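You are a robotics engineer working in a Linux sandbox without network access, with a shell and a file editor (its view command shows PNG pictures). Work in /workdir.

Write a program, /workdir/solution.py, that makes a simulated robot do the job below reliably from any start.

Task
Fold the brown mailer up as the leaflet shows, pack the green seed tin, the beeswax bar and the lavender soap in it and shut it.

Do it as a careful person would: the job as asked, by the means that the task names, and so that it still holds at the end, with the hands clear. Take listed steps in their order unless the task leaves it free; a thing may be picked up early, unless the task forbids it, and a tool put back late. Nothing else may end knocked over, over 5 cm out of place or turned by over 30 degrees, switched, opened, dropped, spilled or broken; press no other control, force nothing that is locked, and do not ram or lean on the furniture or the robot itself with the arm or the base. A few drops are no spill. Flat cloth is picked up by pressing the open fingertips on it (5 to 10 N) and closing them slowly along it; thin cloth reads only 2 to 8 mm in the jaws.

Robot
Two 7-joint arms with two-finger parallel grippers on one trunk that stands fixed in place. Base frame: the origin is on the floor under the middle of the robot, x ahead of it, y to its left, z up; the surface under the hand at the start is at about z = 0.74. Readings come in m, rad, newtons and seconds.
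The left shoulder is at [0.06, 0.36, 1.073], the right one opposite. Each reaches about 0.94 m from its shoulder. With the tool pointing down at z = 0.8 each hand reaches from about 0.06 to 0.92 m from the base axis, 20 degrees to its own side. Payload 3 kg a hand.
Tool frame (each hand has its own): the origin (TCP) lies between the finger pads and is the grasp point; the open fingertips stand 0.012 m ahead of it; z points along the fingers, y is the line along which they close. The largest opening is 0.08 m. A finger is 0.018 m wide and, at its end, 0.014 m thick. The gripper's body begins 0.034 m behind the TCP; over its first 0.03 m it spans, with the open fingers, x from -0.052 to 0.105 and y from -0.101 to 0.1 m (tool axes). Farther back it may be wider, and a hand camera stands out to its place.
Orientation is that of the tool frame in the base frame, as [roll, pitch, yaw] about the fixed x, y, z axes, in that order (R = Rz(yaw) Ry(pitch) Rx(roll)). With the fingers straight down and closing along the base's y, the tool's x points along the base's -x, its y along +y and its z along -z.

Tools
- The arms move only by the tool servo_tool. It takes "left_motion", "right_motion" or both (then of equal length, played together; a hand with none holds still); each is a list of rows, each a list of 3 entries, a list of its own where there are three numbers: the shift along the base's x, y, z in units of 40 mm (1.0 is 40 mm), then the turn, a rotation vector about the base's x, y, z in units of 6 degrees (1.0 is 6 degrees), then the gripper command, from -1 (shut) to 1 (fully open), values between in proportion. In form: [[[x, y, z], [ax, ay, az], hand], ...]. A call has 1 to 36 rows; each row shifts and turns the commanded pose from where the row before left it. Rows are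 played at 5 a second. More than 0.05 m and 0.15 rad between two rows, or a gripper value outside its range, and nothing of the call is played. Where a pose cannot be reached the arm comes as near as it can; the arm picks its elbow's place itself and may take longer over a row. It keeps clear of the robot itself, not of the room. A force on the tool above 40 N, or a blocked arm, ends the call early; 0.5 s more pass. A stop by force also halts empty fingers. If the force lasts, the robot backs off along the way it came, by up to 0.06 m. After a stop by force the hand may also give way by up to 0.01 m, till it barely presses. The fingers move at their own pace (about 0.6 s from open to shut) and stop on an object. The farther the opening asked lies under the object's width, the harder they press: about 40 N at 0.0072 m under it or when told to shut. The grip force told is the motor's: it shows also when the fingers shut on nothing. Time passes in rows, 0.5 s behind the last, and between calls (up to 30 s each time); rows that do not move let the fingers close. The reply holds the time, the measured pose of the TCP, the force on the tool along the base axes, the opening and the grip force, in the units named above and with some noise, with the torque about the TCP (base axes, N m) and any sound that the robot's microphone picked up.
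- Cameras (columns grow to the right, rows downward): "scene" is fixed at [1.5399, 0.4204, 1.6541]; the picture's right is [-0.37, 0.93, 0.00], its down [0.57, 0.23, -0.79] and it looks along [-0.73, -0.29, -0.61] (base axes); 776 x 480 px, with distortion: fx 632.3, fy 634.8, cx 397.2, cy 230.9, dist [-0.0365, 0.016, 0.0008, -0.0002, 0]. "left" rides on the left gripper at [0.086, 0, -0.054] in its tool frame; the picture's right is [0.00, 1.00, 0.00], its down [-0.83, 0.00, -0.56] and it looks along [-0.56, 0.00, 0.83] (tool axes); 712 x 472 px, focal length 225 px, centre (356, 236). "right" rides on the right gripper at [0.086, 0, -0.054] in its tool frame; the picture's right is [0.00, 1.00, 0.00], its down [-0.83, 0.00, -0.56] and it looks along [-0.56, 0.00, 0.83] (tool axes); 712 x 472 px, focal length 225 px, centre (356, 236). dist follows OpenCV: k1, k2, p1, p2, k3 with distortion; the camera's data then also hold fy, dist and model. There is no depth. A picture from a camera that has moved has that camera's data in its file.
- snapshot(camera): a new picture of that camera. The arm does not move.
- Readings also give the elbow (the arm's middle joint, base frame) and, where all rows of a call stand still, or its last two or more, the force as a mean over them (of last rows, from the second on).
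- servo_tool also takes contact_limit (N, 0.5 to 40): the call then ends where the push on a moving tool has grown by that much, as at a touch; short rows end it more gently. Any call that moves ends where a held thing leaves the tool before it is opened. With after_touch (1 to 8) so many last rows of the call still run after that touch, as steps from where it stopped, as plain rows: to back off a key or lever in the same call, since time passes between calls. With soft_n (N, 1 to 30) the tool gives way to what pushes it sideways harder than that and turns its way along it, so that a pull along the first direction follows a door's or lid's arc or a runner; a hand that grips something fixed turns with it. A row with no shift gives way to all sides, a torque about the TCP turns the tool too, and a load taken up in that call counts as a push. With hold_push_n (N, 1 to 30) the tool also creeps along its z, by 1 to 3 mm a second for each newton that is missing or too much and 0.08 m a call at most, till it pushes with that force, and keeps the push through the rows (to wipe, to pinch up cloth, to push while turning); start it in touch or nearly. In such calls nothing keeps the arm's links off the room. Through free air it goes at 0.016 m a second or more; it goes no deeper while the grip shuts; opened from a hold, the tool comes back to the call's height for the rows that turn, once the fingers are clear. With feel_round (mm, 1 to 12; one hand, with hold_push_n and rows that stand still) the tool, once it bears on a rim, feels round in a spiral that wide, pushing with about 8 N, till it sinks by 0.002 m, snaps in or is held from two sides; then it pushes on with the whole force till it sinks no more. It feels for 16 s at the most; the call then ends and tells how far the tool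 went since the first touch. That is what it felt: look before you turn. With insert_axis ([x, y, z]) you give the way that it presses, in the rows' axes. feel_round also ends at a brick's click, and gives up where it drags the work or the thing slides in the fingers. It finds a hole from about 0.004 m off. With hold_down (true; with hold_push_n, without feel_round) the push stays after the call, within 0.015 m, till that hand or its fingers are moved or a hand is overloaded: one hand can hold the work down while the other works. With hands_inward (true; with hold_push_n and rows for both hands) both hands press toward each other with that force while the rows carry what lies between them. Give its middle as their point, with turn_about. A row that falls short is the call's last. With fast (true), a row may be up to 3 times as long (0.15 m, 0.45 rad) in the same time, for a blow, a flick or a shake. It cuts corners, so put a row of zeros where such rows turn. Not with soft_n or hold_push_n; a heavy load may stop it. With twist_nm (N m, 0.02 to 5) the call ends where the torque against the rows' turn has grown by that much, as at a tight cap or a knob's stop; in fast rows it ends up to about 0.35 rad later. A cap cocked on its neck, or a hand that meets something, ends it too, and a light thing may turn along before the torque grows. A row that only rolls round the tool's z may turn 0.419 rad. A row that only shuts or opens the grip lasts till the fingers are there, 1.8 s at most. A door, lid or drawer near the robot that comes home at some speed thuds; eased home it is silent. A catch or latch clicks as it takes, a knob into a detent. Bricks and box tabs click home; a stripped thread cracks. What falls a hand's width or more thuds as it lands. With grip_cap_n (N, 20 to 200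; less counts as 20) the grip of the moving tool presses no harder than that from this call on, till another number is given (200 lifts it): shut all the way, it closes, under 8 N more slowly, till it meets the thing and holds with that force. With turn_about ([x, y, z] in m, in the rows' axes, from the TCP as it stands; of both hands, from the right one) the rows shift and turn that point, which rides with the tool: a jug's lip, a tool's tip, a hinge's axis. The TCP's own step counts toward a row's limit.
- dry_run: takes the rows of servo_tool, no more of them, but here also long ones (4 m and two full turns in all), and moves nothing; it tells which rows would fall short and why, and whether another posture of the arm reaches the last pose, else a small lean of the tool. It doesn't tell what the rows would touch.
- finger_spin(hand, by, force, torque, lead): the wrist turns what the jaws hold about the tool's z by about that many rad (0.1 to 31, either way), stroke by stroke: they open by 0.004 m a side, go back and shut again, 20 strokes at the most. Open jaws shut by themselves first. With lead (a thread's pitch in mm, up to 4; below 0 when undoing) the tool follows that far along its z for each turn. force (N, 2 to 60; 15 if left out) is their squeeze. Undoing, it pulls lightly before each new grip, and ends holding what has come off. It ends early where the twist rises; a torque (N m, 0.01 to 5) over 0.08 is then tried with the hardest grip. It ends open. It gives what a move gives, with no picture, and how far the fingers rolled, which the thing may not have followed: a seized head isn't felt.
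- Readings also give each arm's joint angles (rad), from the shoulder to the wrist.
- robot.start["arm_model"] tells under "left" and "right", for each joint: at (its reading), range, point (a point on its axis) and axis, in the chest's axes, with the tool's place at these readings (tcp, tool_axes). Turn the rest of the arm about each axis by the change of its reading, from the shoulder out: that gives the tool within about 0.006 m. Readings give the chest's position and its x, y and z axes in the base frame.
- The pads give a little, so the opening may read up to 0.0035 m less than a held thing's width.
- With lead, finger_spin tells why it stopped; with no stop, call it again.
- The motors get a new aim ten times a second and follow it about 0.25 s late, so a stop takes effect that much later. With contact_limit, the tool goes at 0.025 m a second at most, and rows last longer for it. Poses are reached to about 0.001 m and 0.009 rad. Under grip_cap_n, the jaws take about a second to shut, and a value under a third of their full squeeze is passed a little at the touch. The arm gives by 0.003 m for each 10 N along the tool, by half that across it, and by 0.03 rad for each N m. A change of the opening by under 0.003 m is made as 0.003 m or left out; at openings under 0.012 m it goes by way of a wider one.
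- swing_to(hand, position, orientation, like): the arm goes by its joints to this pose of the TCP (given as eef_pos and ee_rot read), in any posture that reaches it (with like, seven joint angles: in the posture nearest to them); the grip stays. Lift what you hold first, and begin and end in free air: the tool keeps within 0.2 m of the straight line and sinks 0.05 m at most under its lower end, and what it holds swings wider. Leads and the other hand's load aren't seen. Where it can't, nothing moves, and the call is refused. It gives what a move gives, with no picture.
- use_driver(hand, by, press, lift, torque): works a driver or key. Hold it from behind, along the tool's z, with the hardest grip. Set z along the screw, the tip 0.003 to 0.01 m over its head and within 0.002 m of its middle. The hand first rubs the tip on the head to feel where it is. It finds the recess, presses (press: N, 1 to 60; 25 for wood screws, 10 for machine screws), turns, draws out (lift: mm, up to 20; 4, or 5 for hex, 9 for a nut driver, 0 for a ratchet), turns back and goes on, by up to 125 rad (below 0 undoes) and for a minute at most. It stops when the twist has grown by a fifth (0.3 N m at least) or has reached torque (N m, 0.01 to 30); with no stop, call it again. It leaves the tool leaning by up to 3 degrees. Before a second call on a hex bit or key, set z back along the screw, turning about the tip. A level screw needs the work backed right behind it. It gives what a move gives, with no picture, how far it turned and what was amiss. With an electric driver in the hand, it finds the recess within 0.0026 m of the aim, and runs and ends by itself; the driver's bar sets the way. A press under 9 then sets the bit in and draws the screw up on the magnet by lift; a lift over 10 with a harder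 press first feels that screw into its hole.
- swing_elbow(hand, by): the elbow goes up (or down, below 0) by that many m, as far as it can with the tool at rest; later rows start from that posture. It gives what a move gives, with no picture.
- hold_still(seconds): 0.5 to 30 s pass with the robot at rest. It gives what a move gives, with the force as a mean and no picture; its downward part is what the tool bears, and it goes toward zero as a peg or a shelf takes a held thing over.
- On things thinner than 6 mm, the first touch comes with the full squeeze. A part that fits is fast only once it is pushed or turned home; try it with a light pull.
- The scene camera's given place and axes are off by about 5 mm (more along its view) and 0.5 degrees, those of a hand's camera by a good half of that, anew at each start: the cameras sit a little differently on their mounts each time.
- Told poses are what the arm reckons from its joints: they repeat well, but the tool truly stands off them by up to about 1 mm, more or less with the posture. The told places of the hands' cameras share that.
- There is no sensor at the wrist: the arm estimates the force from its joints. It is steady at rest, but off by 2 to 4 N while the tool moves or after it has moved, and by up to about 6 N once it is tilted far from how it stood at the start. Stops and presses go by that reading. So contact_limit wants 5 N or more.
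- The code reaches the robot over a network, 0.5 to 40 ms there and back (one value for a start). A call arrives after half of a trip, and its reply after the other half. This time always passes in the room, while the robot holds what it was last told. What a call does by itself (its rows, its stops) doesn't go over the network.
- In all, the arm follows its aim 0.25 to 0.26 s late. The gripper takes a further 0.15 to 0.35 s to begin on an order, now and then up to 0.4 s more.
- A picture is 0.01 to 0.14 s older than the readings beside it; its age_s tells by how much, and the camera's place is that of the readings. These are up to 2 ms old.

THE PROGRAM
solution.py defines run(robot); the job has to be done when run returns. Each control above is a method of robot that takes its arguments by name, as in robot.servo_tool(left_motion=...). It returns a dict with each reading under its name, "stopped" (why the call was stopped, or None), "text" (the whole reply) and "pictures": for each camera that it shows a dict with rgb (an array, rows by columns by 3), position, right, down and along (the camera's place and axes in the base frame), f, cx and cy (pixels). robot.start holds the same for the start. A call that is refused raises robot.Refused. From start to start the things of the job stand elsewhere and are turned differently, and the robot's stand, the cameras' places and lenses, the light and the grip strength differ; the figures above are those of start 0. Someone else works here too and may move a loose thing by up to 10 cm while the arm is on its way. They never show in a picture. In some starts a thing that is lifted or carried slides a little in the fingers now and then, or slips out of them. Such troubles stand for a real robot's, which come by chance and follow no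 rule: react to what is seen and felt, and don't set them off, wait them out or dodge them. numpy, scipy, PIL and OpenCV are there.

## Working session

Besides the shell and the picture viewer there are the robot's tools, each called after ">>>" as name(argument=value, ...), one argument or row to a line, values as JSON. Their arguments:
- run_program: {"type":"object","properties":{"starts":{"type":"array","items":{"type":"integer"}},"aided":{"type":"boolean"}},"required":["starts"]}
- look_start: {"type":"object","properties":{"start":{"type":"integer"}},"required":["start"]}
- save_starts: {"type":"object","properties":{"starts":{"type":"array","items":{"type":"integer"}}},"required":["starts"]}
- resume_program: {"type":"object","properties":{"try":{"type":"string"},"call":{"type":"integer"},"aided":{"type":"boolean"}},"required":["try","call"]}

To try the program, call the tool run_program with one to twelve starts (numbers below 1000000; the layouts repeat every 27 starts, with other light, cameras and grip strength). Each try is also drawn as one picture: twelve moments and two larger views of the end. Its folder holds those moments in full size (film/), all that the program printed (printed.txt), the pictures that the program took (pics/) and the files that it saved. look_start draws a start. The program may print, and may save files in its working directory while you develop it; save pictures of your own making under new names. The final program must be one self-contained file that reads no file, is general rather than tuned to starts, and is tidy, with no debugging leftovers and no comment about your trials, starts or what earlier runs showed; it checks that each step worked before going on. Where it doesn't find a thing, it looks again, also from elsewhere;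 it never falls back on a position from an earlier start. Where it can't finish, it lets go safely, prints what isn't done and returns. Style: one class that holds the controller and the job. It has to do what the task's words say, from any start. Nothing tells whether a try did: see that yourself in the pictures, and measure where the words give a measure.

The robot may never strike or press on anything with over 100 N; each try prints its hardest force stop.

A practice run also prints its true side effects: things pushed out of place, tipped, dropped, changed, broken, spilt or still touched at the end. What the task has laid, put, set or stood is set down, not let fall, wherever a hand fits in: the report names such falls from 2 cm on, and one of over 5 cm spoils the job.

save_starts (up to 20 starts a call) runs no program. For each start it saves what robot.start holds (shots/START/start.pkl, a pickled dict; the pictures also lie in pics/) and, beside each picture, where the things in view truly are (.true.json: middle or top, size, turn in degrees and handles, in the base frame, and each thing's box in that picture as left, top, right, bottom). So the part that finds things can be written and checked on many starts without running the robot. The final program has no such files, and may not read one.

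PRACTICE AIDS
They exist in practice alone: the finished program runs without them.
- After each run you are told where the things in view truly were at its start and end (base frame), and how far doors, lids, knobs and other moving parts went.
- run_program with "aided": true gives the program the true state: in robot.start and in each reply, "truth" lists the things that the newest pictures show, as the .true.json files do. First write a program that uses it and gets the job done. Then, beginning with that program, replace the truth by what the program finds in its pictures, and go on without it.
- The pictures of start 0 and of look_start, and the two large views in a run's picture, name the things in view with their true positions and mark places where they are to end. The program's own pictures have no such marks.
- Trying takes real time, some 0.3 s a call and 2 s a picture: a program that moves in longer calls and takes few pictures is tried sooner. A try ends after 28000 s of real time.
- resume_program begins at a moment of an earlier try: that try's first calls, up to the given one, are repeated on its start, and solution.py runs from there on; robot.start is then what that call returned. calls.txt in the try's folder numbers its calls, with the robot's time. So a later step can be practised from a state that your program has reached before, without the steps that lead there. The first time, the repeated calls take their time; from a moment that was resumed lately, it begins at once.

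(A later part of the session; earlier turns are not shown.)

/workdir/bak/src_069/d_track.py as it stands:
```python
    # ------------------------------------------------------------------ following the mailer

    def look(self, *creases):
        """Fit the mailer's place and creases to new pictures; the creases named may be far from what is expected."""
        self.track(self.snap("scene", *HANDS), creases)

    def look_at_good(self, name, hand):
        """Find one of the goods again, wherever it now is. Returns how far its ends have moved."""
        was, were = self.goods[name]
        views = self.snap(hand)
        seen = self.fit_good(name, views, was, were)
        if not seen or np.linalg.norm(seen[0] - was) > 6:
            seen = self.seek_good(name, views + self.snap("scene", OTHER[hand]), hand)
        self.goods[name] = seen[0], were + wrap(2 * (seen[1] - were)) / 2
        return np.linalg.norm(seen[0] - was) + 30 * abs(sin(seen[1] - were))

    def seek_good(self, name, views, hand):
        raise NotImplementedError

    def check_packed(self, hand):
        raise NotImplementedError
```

```bash
cd /workdir && sed -n 680,800p runs/102_start146/calls.txt | cut -c1-220; ls runs/102_start146/pics | grep -v json | awk -F_ '$1>=685 && $1<=800' | tr '\n' ' '
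```

```text
680 1113.3 s snapshot
681 1117.4 s swing_to
682 1118.7 s servo_tool
683 1121.6 s swing_to
684 1124.1 s servo_tool
685 1124.1 s snapshot
686 1125.1 s servo_tool
687 1126.6 s servo_tool
688 1128.1 s hold_still
689 1129.2 s servo_tool
690 1131.3 s servo_tool
691 1134.8 s servo_tool
692 1136.9 s servo_tool
693 1139.9 s swing_to
694 1142.3 s swing_to
695 1142.4 s snapshot
696 1142.4 s snapshot
697 1142.4 s snapshot
698 1146.5 s swing_to
699 1147.9 s servo_tool
700 1151.0 s swing_to
701 1153.3 s servo_tool
702 1153.4 s snapshot
703 1154.3 s servo_tool
704 1155.8 s servo_tool
705 1157.3 s hold_still
706 1158.4 s servo_tool
707 1160.5 s servo_tool
708 1163.8 s servo_tool
709 1166.0 s servo_tool
710 1168.9 s swing_to
711 1170.7 s swing_to
712 1170.7 s snapshot
713 1170.8 s snapshot
714 1170.8 s snapshot
715 1174.3 s swing_to
716 1175.6 s servo_tool
717 1178.7 s swing_to
718 1181.0 s servo_tool
719 1181.0 s snapshot
720 1182.2 s servo_tool
721 1182.9 s servo_tool
722 1184.4 s hold_still
723 1185.5 s servo_tool
724 1187.6 s servo_tool
725 1191.0 s servo_tool
726 1193.1 s servo_tool
727 1196.0 s swing_to
728 1198.4 s swing_to
729 1198.5 s snapshot
730 1198.5 s snapshot
731 1198.5 s snapshot
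732 1202.5 s swing_to
733 1203.9 s servo_tool
734 1206.8 s swing_to
735 1209.2 s servo_tool
736 1209.2 s snapshot
737 1210.5 s servo_tool
738 1211.9 s servo_tool
739 1213.4 s hold_still
740 1214.3 s servo_tool
741 1216.5 s servo_tool
742 1220.0 s servo_tool
743 1222.1 s servo_tool
744 1225.2 s swing_to
745 1226.9 s swing_to
746 1226.9 s snapshot
747 1227.0 s snapshot
748 1227.0 s snapshot
749 1231.0 s swing_to
750 1232.3 s servo_tool
751 1235.4 s swing_to
752 1237.8 s servo_tool
753 1237.8 s snapshot
754 1239.1 s servo_tool
755 1240.5 s servo_tool
756 1242.1 s hold_still
757 1243.2 s servo_tool
758 1245.3 s servo_tool
759 1248.8 s servo_tool
760 1250.9 s servo_tool
761 1253.8 s swing_to
762 1256.2 s swing_to
763 1256.3 s snapshot
764 1256.3 s snapshot
765 1256.3 s snapshot
766 1260.3 s swing_to
767 1261.6 s servo_tool
768 1264.5 s swing_to
769 1267.0 s servo_tool
770 1267.1 s snapshot
771 1268.6 s servo_tool
772 1270.1 s servo_tool
773 1271.6 s hold_still
774 1272.7 s servo_tool
775 1274.8 s servo_tool
776 1278.1 s servo_tool
777 1280.2 s servo_tool
778 1283.3 s swing_to
779 1285.8 s swing_to
780 1285.8 s snapshot
781 1285.8 s snapshot
782 1285.9 s snapshot
783 1289.2 s swing_to
784 1290.5 s servo_tool
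785 1293.4 s swing_to
786 1295.7 s servo_tool
787 1295.8 s snapshot
788 1297.1 s servo_tool
789 1297.1 s snapshot
790 1298.5 s servo_tool
791 1299.8 s servo_tool
792 1299.8 s snapshot
793 1302.8 s servo_tool
794 1303.6 s swing_to
795 1306.1 s servo_tool
796 1306.1 s snapshot
797 1307.5 s servo_tool
798 1307.5 s snapshot
799 1309.0 s servo_tool
800 1309.0 s snapshot
688_scene.png 689_left.png 690_right.png 694_left.png 696_left.png 697_scene.png 698_right.png 700_left.png 712_scene.png 713_left.png 714_right.png 719_left.png 729_scene.png 730_left.png 731_right.png 736_left.png 746_scene.png 747_left.png 748_right.png 753_left.png 763_scene.png 764_left.png 765_right.png 770_left.png 780_scene.png 781_left.png 782_right.png 787_left.png 797_scene.png 798_left.png 799_right.png 
```

View /tmp/s146.png

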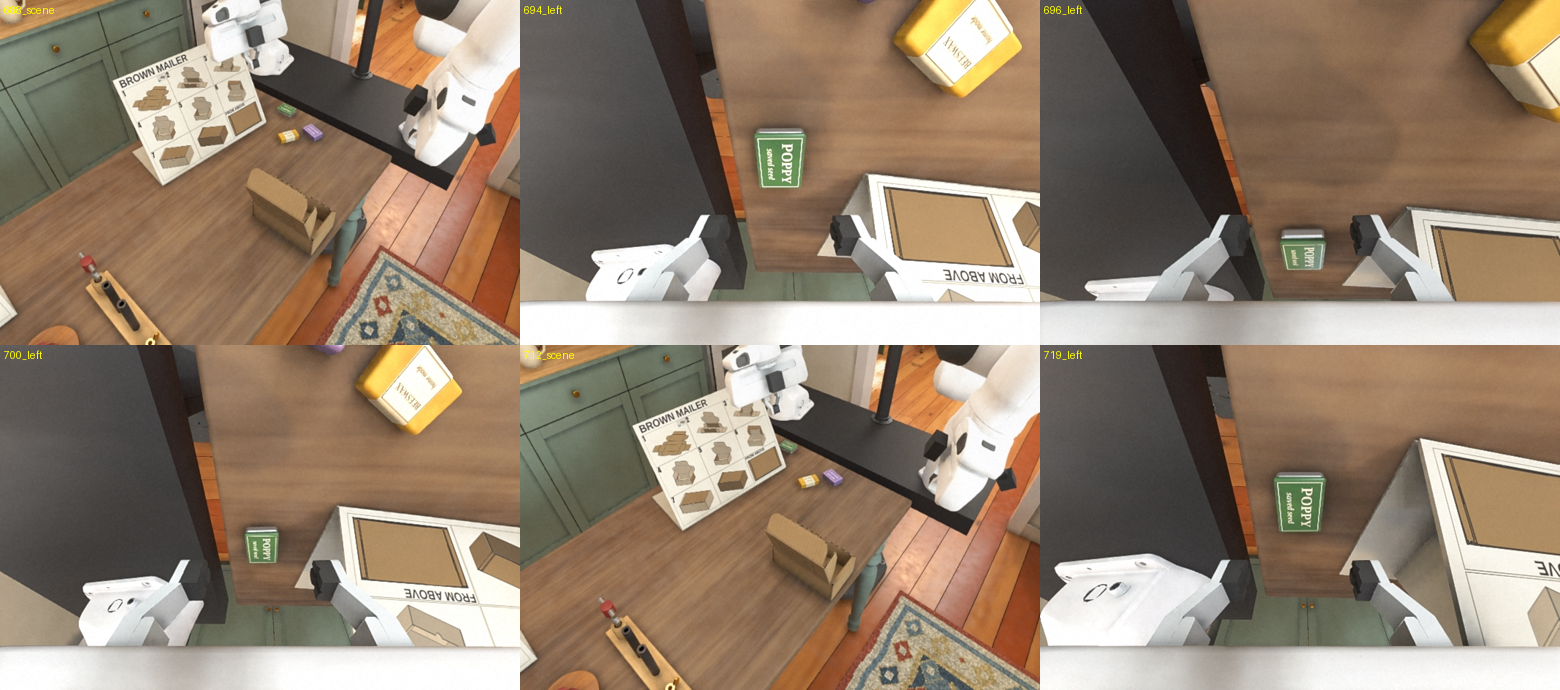

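```bash
cd /workdir && cat src/c_see.py; cat mkdev.sh; cat dev_tail.py
```

```text
    # ------------------------------------------------------------------ pictures

    def view(self, camera, picture):
        """A picture as two log chromas and log brightness, with its camera; the arms are blanked out."""
        light = np.log(cv2.GaussianBlur(picture["rgb"].astype(np.float32), (0, 0), 0.6) + 6)
        red, green, blue = cv2.split(light)
        view = {
            "camera": camera,
            "tone": cv2.merge([red - green, green - blue, green]),
            "place": np.array(picture["position"]) * 1000 - TABLE * UP,
            "axes": np.array([picture["right"], picture["down"], picture["along"]], float),
            "focal": np.array([picture["f"], picture.get("fy", picture["f"])]),
            "centre": np.array([picture["cx"], picture["cy"]]) - 0.5,
            "dist": picture.get("dist", (0, 0, 0, 0, 0)),
        }
        place, axes = self.eye(view)
        arms = np.zeros(green.shape, np.uint8)
        ring = np.c_[cos(np.arange(0, 360, 30)), sin(np.arange(0, 360, 30))]
        for *middle, radius in np.vstack([self.spheres(hand, self.joints(hand), self.opening(hand)) for hand in HANDS]):
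            ray, radius = middle - place, radius + 4
            depth = np.linalg.norm(ray)
            if ray @ axes[2] > radius:
                across = np.linalg.svd(ray[None])[2][1:] * radius / np.sqrt(1 - (radius / depth) ** 2)
                cv2.fillConvexPoly(arms, np.int32(self.project(view, middle + ring @ across)), 1)
        view["tone"][arms > 0] = np.nan
        return view

    def snap(self, *cameras):
        return [self.view(camera, self.heed(self.robot.snapshot(camera=camera))["pictures"][camera]) for camera in cameras]

    def eye(self, view):
        """Where the camera of a view truly stands and how it is turned, by its calibrated mount."""
        mount = self.mounts[view["camera"]]
        return view["place"] + mount[:3] @ view["axes"], turn(*mount[3:]) @ view["axes"]

    def project(self, view, points):
        place, axes = self.eye(view)
        local = (points - place) @ axes.T
        x, y = np.moveaxis(local[..., :2] / np.maximum(local[..., 2:], 1e-3), -1, 0).clip(-3, 3)
        k1, k2, p1, p2, k3 = view["dist"]
        r = x * x + y * y
        radial = 1 + r * (k1 + r * (k2 + r * k3))
        bent = [x * radial + 2 * p1 * x * y + p2 * (r + 2 * x * x), y * radial + 2 * p2 * x * y + p1 * (r + 2 * y * y)]
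        return np.stack(bent, -1) * view["focal"] + view["centre"]

    def scale(self, view, points):
        """Pixels per mm at world points."""
        place, axes = self.eye(view)
        return view["focal"][0] / np.maximum((points - place) @ axes[2], 20)[..., None]

    @staticmethod
    def sample(view, pixels):
        """The tones at a two-dimensional array of pixels; NaN outside the picture."""
        return cv2.remap(view["tone"], pixels.astype(np.float32), None, cv2.INTER_LINEAR, borderValue=(np.nan,) * 3)

    def plan_view(self, view, height=0.0):
        """The view laid flat on the level plane at this height."""
        return self.sample(view, self.project(view, PLANE + height * UP))

    @staticmethod
    def stencil(shapes, centre, yaw, shape=GRID.shape[:2], origin=GRID[0, 0]):
        """The cells that these outlines cover when they lie at centre, turned by yaw."""
        mask = np.zeros(shape, np.uint8)
        for outline in shapes:
            cells = (np.array(outline, float) @ turn(z=yaw)[:2, :2].T + centre[:2] - origin) / CELL
            cv2.fillPoly(mask, [np.round(cells[:, ::-1] * 16).astype(np.int32)], 1, shift=4)
        return mask > 0

    @staticmethod
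    def distance_to(mask):
        return cv2.distanceTransform((~mask).astype(np.uint8), cv2.DIST_L2, 5).clip(0, 1000) * CELL

    @staticmethod
    def solid(mask):
        """A mask without its specks and threads."""
        return cv2.morphologyEx(np.uint8(mask), cv2.MORPH_OPEN, np.ones((7, 7), np.uint8))

    @staticmethod
    def at(field, points):
        """The values of an orthophoto map at world points."""
        cells = np.round((points[..., :2] - GRID[0, 0]) / CELL).astype(int).clip(0, np.array(field.shape[:2]) - 1)
        return field[cells[..., 0], cells[..., 1]]

    @staticmethod
    def oblong(length, width, y=0.0):
        return [(sx * length / 2, y + sy * width / 2) for sx, sy in ((1, 1), (-1, 1), (-1, -1), (1, -1))]

    def match(self, layers, yaws, allowed):
        """The best place and turn of a pattern. Each layer is a map with the outlines it should fill and avoid."""
        reach = max(np.abs(outline).max() for _, inside, _ in layers for outline in inside) * 1.42
        half = int(reach / CELL)
        frame = dict(shape=(2 * half + 1,) * 2, origin=-half * CELL)
        best = (-np.inf, None, None)
        for yaw in yaws:
            score = 0
            for field, inside, without in layers:
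                kernel = self.stencil(inside, np.zeros(2), yaw, **frame) & ~self.stencil(without, np.zeros(2), yaw, **frame)
                score += cv2.filter2D(np.float32(field), -1, np.float32(kernel / kernel.sum()), borderType=cv2.BORDER_CONSTANT)
            cell = np.unravel_index(np.where(allowed, score, -9).argmax(), score.shape)
            if score[cell] / len(layers) > best[0]:
                best = (score[cell] / len(layers), np.append(GRID[cell], 0.0), yaw)
        return best

    # ------------------------------------------------------------------ the table and what stands on it

    def find_blank(self, views):
        """Search the whole table for the flat blank, which is lighter and yellower than the wood."""
        middle = np.linalg.norm(GRID - (600, 80), axis=2) < 350
        card, told = np.zeros((2, *GRID.shape[:2]))
        for view in views:
            tone = self.plan_view(view)
            brown = np.linalg.norm(tone[..., :2] - (0.2, 0.27), axis=2) < 0.17
            if (brown & middle).sum() > 1000:
                tan = (tone[..., 1] - tone[..., 0]) / 0.2 + tone[..., 2] / 0.8
                card += np.where(brown, (2 * (tan - np.percentile(tan[brown & middle], 30)) - 0.5).clip(0, 1), 0)
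                told += np.where(brown, 1, 0.2 * np.isfinite(tan))
        card /= np.maximum(told, 0.2)
        outlines = [panel[3] for panel in PANELS.values()]
        grown = [np.add(outline, shift) for outline in outlines for shift in self.oblong(36, 36)]
        score, centre, yaw = self.match([(card, outlines, []), (1 - card, grown, outlines)], range(-180, 180, 3),
                                        np.linalg.norm(GRID, axis=2) < 1000)
        if score < 0.62:
            return False
        self.state[:3] = *centre[:2], yaw
        return True

    def map_table(self, views):
        """Find the table top, the leaflet and whatever else stands on it."""
        blank = self.distance_to(self.footprint())
        around = (blank > 10) & (blank < 70)
        tones = [self.plan_view(view) for view in views]
        for camera in self.wood:
            seen = np.vstack([tone[around] for view, tone in zip(views, tones) if view["camera"] == camera])
            self.wood[camera] = np.nanmedian(seen, 0) if np.isfinite(seen).any() else self.wood[camera]
        tones = np.array([cv2.GaussianBlur(tone, (3, 3), 0) - self.wood[view["camera"]] for view, tone in zip(views, tones)])
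        wood = (np.abs(tones[..., :2]).max(-1) < 0.09) & (np.abs(tones[..., 2] + 0.15) < 0.65)
        self.bare = self.share(wood, tones)
        clear, top = (self.solid((wood.sum(0) >= 2) & (self.bare > least) | (blank < 8)) for least in (0.4, 0.7))
        parts = cv2.connectedComponents(top)[1]
        top = (parts == self.at(parts, self.centre)) & (blank > 10)
        broad = np.outer(*[counts > 0.2 * counts.max() for counts in (top.sum(1), top.sum(0))])
        cells = np.argwhere(top & broad)[:, ::-1].astype(np.int32)
        table = cv2.fillConvexPoly(np.zeros(top.shape, np.uint8), cv2.convexHull(cells), 1) > 0
        self.support = self.distance_to(~table)
        self.find_leaflet(views, (blank < 350) & table)
        return table & (clear == 0)

    def map_clutter(self, covered):
        """Whatever covers the table is clutter, unless it is one of the goods or the leaflet hides it."""
        width = LEAFLET[0] / 2
        for name, (centre, yaw) in self.goods.items():
            covered &= ~self.stencil([self.oblong(*np.add(GOODS[name][0][:2], 44))], centre, yaw)
        if self.leaflet:
            hidden = [(-width - 20, -25), (width + 20, -25), (width + 500, 400), (-width - 500, 400)]
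            covered &= ~self.stencil([hidden], *self.leaflet)
        self.clutter = self.distance_to(self.solid(covered & (self.support > 12)) > 0)

    def find_leaflet(self, views, allowed):
        """Match the leaflet's white border along its foot, sides and top; it leans away from its foot."""
        def white(height):
            tones = np.array([self.plan_view(view, height) - self.wood[view["camera"]] for view in views])
            return self.share(self.pale(tones), tones)

        width, depth, height = LEAFLET
        foot, waist, head = white(6), white(height / 3), white(height - 10)
        inner, outer = ([self.oblong(width + more, 10, depth / 3)] for more in (-20, 40))
        sheet = [self.oblong(width, 10, depth / 3)]
        layers = [(foot, [self.oblong(width, 8, 5)], []), (1 - foot, [self.oblong(width, 12, -10)], []),
                  (self.bare, [self.oblong(width, 12, -12)], []), (head, [self.oblong(width, 8, depth - 8)], []),
                  (waist, sheet, inner), (1 - waist, outer, [self.oblong(width + 8, 14, depth / 3)])]
        score, centre, yaw = self.match(layers, range(-180, 180, 2), allowed)
        self.leaflet = (centre, yaw) if score > 0.55 else None

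    @staticmethod
    def share(test, tones):
        """Of the views that show each cell, the share in which it passes a test."""
        return test.sum(0) / np.maximum(np.isfinite(tones[..., 0]).sum(0), 1)

    @staticmethod
    def pale(tones):
        return (tones[..., 0] + tones[..., 1] < -0.22) & (tones[..., 2] > 0.15)

    @staticmethod
    def coloured(tones, name):
        """Where tones, taken against the table's, have the colour of one of the goods."""
        _, chroma, least, _ = GOODS[name]
        strength = tones[..., chroma] / least
        return (strength > 1) & (np.abs(tones[..., 1 - chroma]) < 0.15 + 0.12 * strength) & (tones[..., 2] > -1.2)

    def find_good(self, name, views, allowed):
        """Search these views for one of the goods: its colour, in its shape, amid table or card."""
        length, width, height = GOODS[name][0]
        tones = np.array([self.plan_view(view, height) - self.wood[view["camera"]] for view in views])
        for view, tone in zip(views, tones):
            tone[allowed] = np.where(self.in_sight(view, PLANE[allowed] + height * UP)[:, None], tone[allowed], np.nan)
        whole = self.oblong(length, width)
        band = [self.oblong(26, width + 4)] if name == "beeswax bar" else []
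        layers = [(self.share(self.coloured(tones, name), tones), [whole], band)] * 2
        layers += [(self.share(np.abs(tones[..., :2]).max(-1) < 0.13, tones),
                    [self.oblong(length + 44, width + 44)], [self.oblong(length + 20, width + 20)])]
        if band:
            layers += [(self.share(self.pale(tones), tones), [self.oblong(18, width - 8)], [])]
        score, centre, yaw = self.match(layers, range(0, 180, 6), allowed)
        return (centre, yaw) if score > 0.55 else None

    def fit_good(self, name, views, centre, yaw):
        """Fit the outline of one of the goods, a block with rounded edges, to its colour; None where it is not there."""
        (length, width, height), *_, foot = GOODS[name]
        corners = np.array([(*corner, z) for corner in self.oblong(length - 2 * ROUNDING, width - 2 * ROUNDING)
                            for z in (foot + ROUNDING, height - ROUNDING)])
        ways = np.array([cos(np.arange(0, 360, 15)), sin(np.arange(0, 360, 15))])
        seen = []
        for view in views:
            body, near = (self.project(view, (corners * grown) @ turn(z=yaw).T + centre) for grown in (1, (1.6, 1.9, 1)))
            shown = ways[:, self.in_sight(view, corners @ turn(z=yaw).T + centre + UP)[(body @ ways).argmax(0)]]
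            shape = view["tone"].shape[:2]
            if shown.shape[1] < 8 or near.min() < -20 or (near.max(0) > np.add(shape[::-1], 20)).any():
                continue
            body, near = (cv2.fillConvexPoly(np.zeros(shape, np.uint8), cv2.convexHull(np.int32(hull)), 1) for hull in (body, near))
            tinted = near & self.coloured(view["tone"] - self.wood[view["camera"]], name)
            blobs = cv2.connectedComponents(cv2.medianBlur(tinted, 3))[1]
            mask = (blobs > 0) & (np.bincount(blobs.ravel(), body.ravel()) > 0.02 * body.sum())[blobs]
            if mask.sum() > 0.09 * near.sum():
                seen.append((view, shown, (np.argwhere(mask)[:, ::-1] @ shown).max(0)))
        if not seen:
            return None

        def misses(place):
            body = corners @ turn(z=place[2]).T + (*place[:2], centre[2])
            return np.concatenate([(self.project(view, body) @ shown + ROUNDING * self.scale(view, body)).max(0) - extent
                                   for view, shown, extent in seen])

        fits = [least_squares(misses, (*centre[:2], yaw + by), loss="soft_l1") for by in (0, -60, 60)]
        fit = min(fits, key=lambda fit: fit.cost * (1 if fit is fits[0] else 1.5))
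        return np.array([*fit.x[:2], centre[2]]), fit.x[2]

#!/bin/bash
# usage: mkdev.sh "truth parts" resume last tries
cd /workdir; ./build.sh; cat job.py dev_tail.py > solution.py
echo "TRUTH='${1}'.split(); RESUME=${2:-None}; LAST=${3:-99}; TRIES=${4:-4}" >> solution.py; python3 -c "import solution"


# ======================================================================= development harness
import builtins, pickle, time, os, traceback, glob
np.set_printoptions(precision=1, suppress=True, linewidth=220)
NAMES = {"front": "front wall", "back": "back wall", "lid": "lid", "tuck": "tuck flap"}
for _s, _w in ((1, "right"), (-1, "left")):
    for _k, _n in (("front ear", "front ear"), ("back ear", "back ear"), ("outer", "outer wall"), ("top", "wall top"), ("inner", "inner wall"), ("wing", "lid wing")):
        NAMES[_k, _s] = f"{_w} {_n}"
SHORT = {k: "".join(w[0] for w in n.split()) if n != "lid" else n for k, n in NAMES.items()}
def log(*a):
    with open("log.txt", "a") as f: builtins.print(*a, file=f)
def where():
    f = sys._getframe(); o = []
    while f:
        if f.f_code.co_name in vars(MailerJob) and f.f_code.co_name not in ("move", "go", "work", "come", "attempt", "run", "shift", "snap", "track"): o.append(f"{f.f_code.co_name}:{f.f_lineno}")
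        f = f.f_back
    return "<".join(o[:3])
class Proxy:
    def __init__(s, robot):
        s.r = robot; s.start = robot.start; s.Refused = robot.Refused; s.n = 0; s.T = {}; s.job = None; s.take(robot.start); s.pics = []
    def take(s, o):
        for t in o.get("truth") or []: s.T[t["name"]] = t
    def __getattr__(s, name):
        def call(**kw):
            try: o = getattr(s.r, name)(**kw)
            except s.Refused as e:
                s.n += 1; log(s.n, "REFUSED", name, str(e)[:200], where()); raise
            s.n += 1; s.take(o); j = s.job
            if name == "snapshot": s.pics.append((kw["camera"], o["pictures"][kw["camera"]])); return o
            old, j.reply = j.reply, o
            hands = [h for h in HANDS if h + "_motion" in kw or kw.get("hand") == h or name == "servo_tool" and j.pressing == h and o["stopped"]] or HANDS
            txt = " | ".join(f"{h[0]} {j.local(j.pose(h)[0])} e{j.local(j.pose(h)[0]) - j.local(j.aim[h][0]) if name != 'swing_to' else ''} F{np.array(o[h + '_wrist_force']) @ turn(z=j.yaw)} g{j.opening(h):.1f}" for h in hands)
            j.reply = old
            extra = [l for l in o["text"].split("\n") if "heard" in l or "out of reach" in l]
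            if "roll_side" in where() and len(hands) == 1 and j.pose(hands[0])[0][2] < 64:
                o_, t_, i_ = (s.T.get(f"brown mailer {hands[0]} {n}", {"now": 0})["now"] for n in ("outer wall", "wall top", "inner wall"))
                if i_ > 55: extra.append(f"[o{o_} t{t_} i{i_} x{93.3 + 58 * cos(o_) + 6.9 * cos(o_ + t_) + 59.4 * cos(o_ + t_ + i_):.2f} z{1.5 + 58 * sin(o_) + 6.9 * sin(o_ + t_) + 56.4 * sin(o_ + t_ + i_):.2f}]")
            log(f"  {s.n} {o['clock']:.0f}s {where()} {txt} {s.brief()}", *extra, "STOP " + o["stopped"][:110] if o["stopped"] else "")
            return o
        return call
    last = {}
    def brief(s, full=False):
        if "brown mailer" not in s.T: return ""
        m = s.T["brown mailer"]; now = {SHORT[k]: s.T["brown mailer " + n]["now"] for k, n in NAMES.items() if "brown mailer " + n in s.T}
        now.update(x=m["centre"][0] * 1000, y=m["centre"][1] * 1000, yaw=m["yaw"], tilt=m["tilt"])
        for k, t in s.T.items():
            if k in GOODS or k == "mailer leaflet": now.update({k.split()[-1] + "X": t["centre"][0] * 1000, k.split()[-1] + "Y": t["centre"][1] * 1000})
        ch = {k: v for k, v in now.items() if abs(v - s.last.get(k, 0)) > 1.4 or full and abs(v) > 1.4}; s.last = {**s.last, **ch}
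        return " ".join(f"{k}={v:.0f}" for k, v in ch.items())
class Dev(MailerJob):
    def true_state(s):
        T = s.robot.T; st = s.state.copy()
        if "brown mailer" in T:
            m = T["brown mailer"]; st[:3] = *np.array(m["centre"][:2]) * 1000, s.yaw + wrap(m["yaw"] - s.yaw)
            piv = [(T["brown mailer " + NAMES[k]]["pivot"], PANELS[k][1]) for k in ("front", "back", ("outer", 1), ("outer", -1)) if "brown mailer " + NAMES[k] in T]
            if len(piv) == 4 and m["tilt"] < 2:
                W, L = (np.array([p[i][:2] for p in piv], float) for i in (0, 1)); W *= 1000
                st[:2] = (W.mean(0) * 4 + st[:2]) / 5; W -= W.mean(0)
                st[2] += 0.6 * wrap(np.degrees(np.arctan2((L[:, 0] * W[:, 1] - L[:, 1] * W[:, 0]).sum(), (L * W).sum())) - st[2])
        for i, k in enumerate(CREASES):
            if "brown mailer " + NAMES[k] in T: st[3 + i] = T["brown mailer " + NAMES[k]]["now"]
        return st
    def dump(s, kind, **more):
        r = s.robot; pics, r.pics = r.pics, []
        keep = {k: v for k, v in s.reply.items() if k.startswith(("left", "right"))}
        for _, p in pics: p["jpg"] = cv2.imencode(".jpg", p["rgb"][..., ::-1], [1, 98, cv2.IMWRITE_JPEG_SAMPLING_FACTOR, cv2.IMWRITE_JPEG_SAMPLING_FACTOR_444])[1]
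        pickle.dump(dict(kind=kind, where=where(), pics=[(c, {k: v for k, v in p.items() if k != "rgb"}) for c, p in pics], reply=keep, state=s.state.copy(),
                         true=s.true_state(), T=dict(r.T), goods=dict(s.goods), locked=set(s.locked), certainty=s.certainty, held=s.held, mounts=dict(s.mounts), wood=dict(s.wood), **more), open(f"d{r.n + s.base:04}_{kind}.pkl", "wb"))
    def true_good(s, name):
        t = s.robot.T[name]; return np.array([t["centre"][0] * 1000, t["centre"][1] * 1000, t['foot_top_z'][0] * 1000 - TABLE]), t["yaw"]
    def view(s, camera, picture):
        v = super().view(camera, picture)
        if s.siding is None: s.surveyed.append((camera, picture, {k: v for k, v in s.reply.items() if k.startswith(("left", "right"))}))
        return v
    def calibrate(s, views):
        pickle.dump(dict(views=s.surveyed, state=s.state.copy(), true=s.true_state(), T=dict(s.robot.T)), open("survey.pkl", "wb")); s.robot.pics = []
        super().calibrate(views); log("  CALIB", *s.mounts.values(), "err", (s.state - s.true_state())[:3], "scores", np.array([s.agreement([v], 0.8)[0] for v in views]))
    def good_err(s, name, seen):
        return f"ERR {seen[0] - s.true_good(name)[0]} {wrap(2 * (seen[1] - s.true_good(name)[1])) / 2:.0f} t{s.robot.T[name]['tilt']}" if name in s.robot.T else ""
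    def seek_good(s, name, views):
        seen = super().seek_good(name, views); log(f"  {s.robot.n} SEEK {name} {seen[0]} {seen[1]:.0f} {s.good_err(name, seen)}")
        if s.siding is not None: s.dump("seek", name=name)
        return seen
    def plan_work(s):
        super().plan_work(); l = s.robot.T.get("mailer leaflet"); log("  PLAN", s.work_place, "from", s.state[:3], "leaflet", s.leaflet, *(("err", (s.leaflet[0] - np.array(l["centre"]) * 1000) @ turn(z=s.leaflet[1]) + (0, 96.5, 0)) if l and s.leaflet else ()))
    def track(s, views, creases, swing=40):
        if swing != 40: log("TROUBLE wide search", [round(f[0]) for f in s.fits]); return super().track(views, creases, swing)
        s.dump("look", creases=creases); was = s.state.copy(); true = s.true_state(); t = time.time()
        s.fits = []
        try: super().track(views, creases)
        finally:
            if "track" in TRUTH: s.state = true
            log(f"  {s.robot.n} LOOK {where()} {time.time() - t:.0f}s", [round(f[0]) for f in s.fits], f"moved {(s.state - was)[:3]}", " ".join(f"{SHORT[k]}={s.angle(k):.0f}" for k in creases if abs(s.angle(k)) > 3),
                *(("ERR", (s.state - true)[:3], " ".join(f"{SHORT[k]}={e:.0f}" for k, e in zip(CREASES, (s.state - true)[3:]) if abs(e) > 3.5)) if s.robot.T else ()))
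    def agreement(s, views, scale, *a):
        v = super().agreement(views, scale, *a)
        if scale == 0.8 and hasattr(s, "fits"): s.fits.append((v[0], s.state.copy()))
        return v
    def look_at_good(s, name, hand):
        was = dict(s.goods)
        try: d = super().look_at_good(name, hand)
        finally: s.dump("good", name=name, hand=hand, was=was)
        log(f"  {s.robot.n} GOOD {name} {s.goods[name][0]} {s.goods[name][1]:.0f} moved {d:.1f} {s.good_err(name, s.goods[name])}"); return d
    tripped = ()
    def grip(s, hand, gap, force=200):
        super().grip(hand, gap, force)
        stage = (15, 42, 22, 15, 32)[(int(abs(s.robot.start["left_eef_pos"][0]) * 1e4) + 2 * (hand == "left")) % 5]
        if "trip" in TRUTH and "roll_side" in where() and "let_go" not in where() and hand not in s.tripped and gap == stage:
            s.tripped += (hand,); raise RuntimeError(f"tripped at gap {gap}")
    def put_in(s, name):
        if "beside" in TRUTH and name not in s.tripped:
            s.tripped += (name,); rng = np.random.default_rng(int(abs(s.robot.start["left_eef_pos"][0]) * 1e4) + len(name))
            k = (len(s.tripped) + int(abs(s.robot.start["left_eef_pos"][0]) * 1e4)) % 3
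            p, cam = [((rng.uniform(-70, 70), -92, 28), -90 + rng.uniform(-10, 10)), ((rng.uniform(-90, 90), rng.uniform(-115, -100), 28), -90 + rng.choice([-55, 55])),
                      ((-142 if s.at(s.support, s.centre + turn(z=s.yaw) @ (-142, -35, 0)) > 40 else 142, -35, 28), -90)][k]
            low = np.array(p, float), down(cam, -5)
            hand, _ = s.pick(name, (5,), [(np.array([0, -4, 120.]), down(-90, -5)), low]); s.rise(hand, 70); s.come(hand, raised(low, 80), low); s.work(hand, low, step=10)
            s.grip(hand, GOODS[name][0][1] + 7); s.rise(hand, 120); raise RuntimeError(f"laid beside {np.array(p)} {cam:.0f}")
        super().put_in(name)
    def stand_off(s, name, poses):
        a = s.awkward(name); was = s.state[:3].copy(); super().stand_off(name, poses)
        log(f"STAND_OFF {name} awkward {a:.0f}->{s.awkward(name):.0f} from {was} by {s.state[:3] - was}")
    def travel(s, hand, *way, **kw):
        try: super().travel(hand, *way, **kw)
        except RuntimeError as e:
            if "no free way" in str(e): pickle.dump(({k: v for k, v in vars(s).items() if k not in ("robot", "reply", "surveyed")}, {k: v for k, v in s.reply.items() if k != "pictures"}, hand, way, kw), open(f"noway{s.robot.n}.pkl", "wb"))
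            raise
    def recover(s, creases):
        try: super().recover(creases)
        except Exception as e: log("TROUBLE in recover", repr(e)[:200], "<".join(f"{f.name}:{f.lineno}" for f in traceback.extract_tb(e.__traceback__)[:0:-1])); raise
    def attempt(s, name, work, done, creases):
        s.index += 1
        if s.index < s.first: return True
        if s.index > LAST: return False
        keep = {k: v for k, v in vars(s).items() if k not in ("robot", "reply", "surveyed", "first", "base")}
        pickle.dump((keep, s.robot.T, s.robot.n + s.base), open(f"step{s.index:02}.pkl", "wb"))
        t = time.time(); log(f"== step {s.index} {name} at call {s.robot.n + s.base}")
        tries = [0]
        def logged():
            tries[0] += 1
            if tries[0] > TRIES: raise SystemExit
            try: work()
            except Exception as e: log("TROUBLE", repr(e)[:200], "<".join(f"{f.name}:{f.lineno}" for f in traceback.extract_tb(e.__traceback__)[:0:-1])); raise
            finally: log(f"-- {name}: {s.robot.brief(True)} est {s.state}")
        try: ok = super().attempt(name, logged, done, creases)
        except SystemExit: ok = False
        log(f"== {'ok' if ok else 'FAILED'} {name} tries {tries[0]} real {time.time() - t:.0f}s"); return ok
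import sys
def run(robot):
    p = Proxy(robot); j = Dev(p); p.job = j; j.surveyed = []; j.index = -1; j.first = 0; j.base = 0
    if RESUME:
        keep, T, j.base = pickle.load(open(f"/workdir/runs/{RESUME[0]}/step{RESUME[1]:02}.pkl", "rb")); vars(j).update(keep); p.T = {**T, **p.T}
        j.first, j.index = RESUME[1], -1; j.pressing = None; j.aim = {h: j.pose(h) for h in HANDS}; j.gap = {h: j.opening(h) for h in HANDS}; j.state = j.true_state()
        if len(RESUME) > 2:
            j.first = RESUME[2]; j.stowed = set(GOODS)
            square = {(part, side): 90 for part in ("outer", "top", "inner", "front ear", "back ear") for side in (1, -1)}
            j.locked.update(square); j.expect({("wing", 1): 96, ("wing", -1): 96}); p.T = {}; p.take(robot.start); j.snap("scene", *HANDS); j.state = j.true_state(); j.expect(square)
            j.goods = {n: j.true_good(n) for n in list(PLACES)[j.first - 13:]}
            pickle.dump(({k: v for k, v in vars(j).items() if k not in ("robot", "reply", "surveyed")}, {k: v for k, v in j.reply.items() if k != "pictures"}, p.T), open("resumed.pkl", "wb"))
        j.look()
    try: j.run()
    except Exception: log(traceback.format_exc()); raise
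```

```bash
cd /workdir && grep -h "STAND_OFF" runs/*/log.txt | awk '{for(i=1;i<=NF;i++) if($i=="awkward") print $(i+1)}' | sort | uniq -c | sort -k1 -n -r | head -50; cat src/d_track.py | sed -n 1,75p; grep -n "def review" -A22 src/*.py | cut -d- -f3- | head -60
```

```text
     33 2->2
      7 4408->4408
      7 1924->1924
      5 57->2
      3 50->2
      2 58->2
      2 56->2
      2 46->2
      2 3->2
      2 26->2
      2 12->12
      1 54->2
      1 51->51
      1 50->50
      1 49->2
      1 48->2
      1 47->2
      1 44->2
      1 42->2
      1 29->2
      1 28->28
      1 17->2
      1 17->17
      1 16->16
      1 15->15
      1 13->13
      1 11->11
    # ------------------------------------------------------------------ following the mailer

    def in_sight(self, view, points):
        return self.seen_from(self.eye(view)[0], points)

    def seen_from(self, eye, points):
        """Which of these world points the card does not hide from a camera at this place."""
        clear = np.ones(len(points), bool)
        for name, (spin, shift) in self.folded().items():
            start, end = (points - shift) @ spin, (eye - shift) @ spin
            share = ((3 * (end[2] > 1.5) - start[:, 2]) / (end[2] - start[:, 2]))[:, None]
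            hit = start[:, :2] + share * (end[:2] - start[:, :2])
            clear &= (np.abs(share[:, 0] - 0.5) > 0.5) | (hit @ BOUNDS[name][:, :2].T > BOUNDS[name][:, 2]).any(1)
        return clear

    def outline(self, view, points, ahead):
        """Where edges lie in a view: pixels, pixels per mm along them, their normals and pixels per mm across."""
        pixels = self.project(view, points)
        along = self.project(view, ahead) - pixels
        normals = along[..., ::-1] * (1, -1) / (np.linalg.norm(along, axis=-1, keepdims=True) + 1e-9)
        return pixels, along, normals, self.scale(view, points)

    def contrast(self, view, pixels, step):
        """How clearly, from 0 to 1, a view shows a change across these pixels; NaN where it shows nothing."""
        change = (self.sample(view, pixels + step) - self.sample(view, pixels - step)) ** 2 @ np.float32([6, 6, 1])
        return change / (change + 0.12 ** 2)

    def fit(self, views, unsure, scales, learn=False):
        """Draw the model's edges onto those in the views, given how unsure its place and then its creases are.

        With learn, the cameras' mounts are fitted too, against what all earlier views have told of them.
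        """
        unknowns = [(self.state, index) for index in range(len(unsure))]
        unknowns += list(itertools.product(self.mounts.values(), range(6))) * learn
        stiffness = block_diag(np.diag(1 / np.square(unsure)), *[self.certainty] * learn)
        moved = np.zeros(len(unknowns))
        offsets, taps = np.linspace(-3, 3, 25), np.linspace(-6, 6, 5)
        for scale in scales:
            points, ahead, beside = self.rims()
            seen = [self.in_sight(view, beside) for view in views]
            lines = [self.outline(view, points[mask], ahead[mask]) for view, mask in zip(views, seen)]
            profiles, widths, rates = [], [], []
            for view, (pixels, along, normals, size) in zip(views, lines):
                width = np.hypot(scale * size, 0.7)
                across = (normals * width)[:, None, None] * offsets[:, None, None]
                grid = pixels[:, None, None] + across + along[:, None, None] * taps[:, None]
                step = (normals * np.maximum(0.8, width / 3))[:, None]
                profiles.append(self.contrast(view, grid.reshape(len(grid), -1, 2), step).reshape(grid.shape[:3]).mean(2))
                widths.append(width[:, 0])
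            for array, index in unknowns:
                array[index] += 0.1
                nudged = self.rims()[0]
                rates.append(np.concatenate([((self.project(view, nudged[mask]) - line[0]) * line[2]).sum(1)
                                             for view, mask, line in zip(views, seen, lines)]) / 0.1)
                array[index] -= 0.1
            profiles, rates = np.vstack(profiles), np.array(rates).T / np.concatenate(widths)[:, None]
            shown = np.isfinite(profiles).all(1)
            profiles, rates, change = profiles[shown] ** 2, rates[shown], np.zeros(len(unknowns))
            for _ in range(12):
                pull = profiles * np.exp(-(offsets - (rates @ change)[:, None]) ** 2 / 2)
                trust = 0.3 / (pull.sum(1) + 0.5)
                spread = np.linalg.inv((rates.T * trust * pull.sum(1)) @ rates + stiffness)
                change = spread @ (rates.T @ (trust * (pull @ offsets)) - stiffness @ moved)
            moved += change
            for (array, index), amount in zip(unknowns, change):
                array[index] += amount
        if learn:
            self.certainty = np.linalg.inv(spread[len(unsure):, len(unsure):])

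    def calibrate(self, views):
        """Find how the cameras sit on their mounts, from their views of the flat blank."""
        self.mounts = {camera: np.zeros(6) for camera in self.mounts}
        self.certainty = np.diag(1 / np.repeat([5, 0.5, 3, 0.3, 3, 0.3], 3) ** 2)
        self.fit(views, (20, 20, 20), (8, 5, 3, 2, 1, 0.6, 0.6), learn=True)

src/d_track.py:142:    def review(self, *creases):
        """Look from above with both hands clear, and notice any of the goods that has been moved."""
        self.park(*HANDS)
        views = self.snap("scene", *HANDS)
        self.track(views, creases)
        for name, (centre, _) in self.goods.items():
            if name != self.held and not self.still_there(name, views, 10):
                found = self.find_good(name, views, np.linalg.norm(PLANE - centre, axis=2) < 130)
                found = found and self.fit_good(name, views, *found)
                if found:
                    self.goods[name] = found
                    self.stowed.discard(name)

    def look_from(self, x, y, apart, camera):
        """New views, with both hands high on either side of a place."""
        self.move(*[[(np.array([x, y + apart * SIDE[hand], 330]), down(camera * SIDE[hand]))] for hand in HANDS], step=40)
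        return self.snap("scene", *HANDS)

    def seek_good(self, name, views):
        """Search the table, as far as the hands reach, for one of the goods: in these views and then from other places."""
        reach = np.min([np.linalg.norm(GRID - SHOULDER[hand][:2], axis=2) for hand in HANDS], 0)
        for lookout in (None, (420, 0, 200, 135), (640, 50, 180, 45), (400, 50, 330, 90), (380, 0, 180, 40)):
            if lookout:
```

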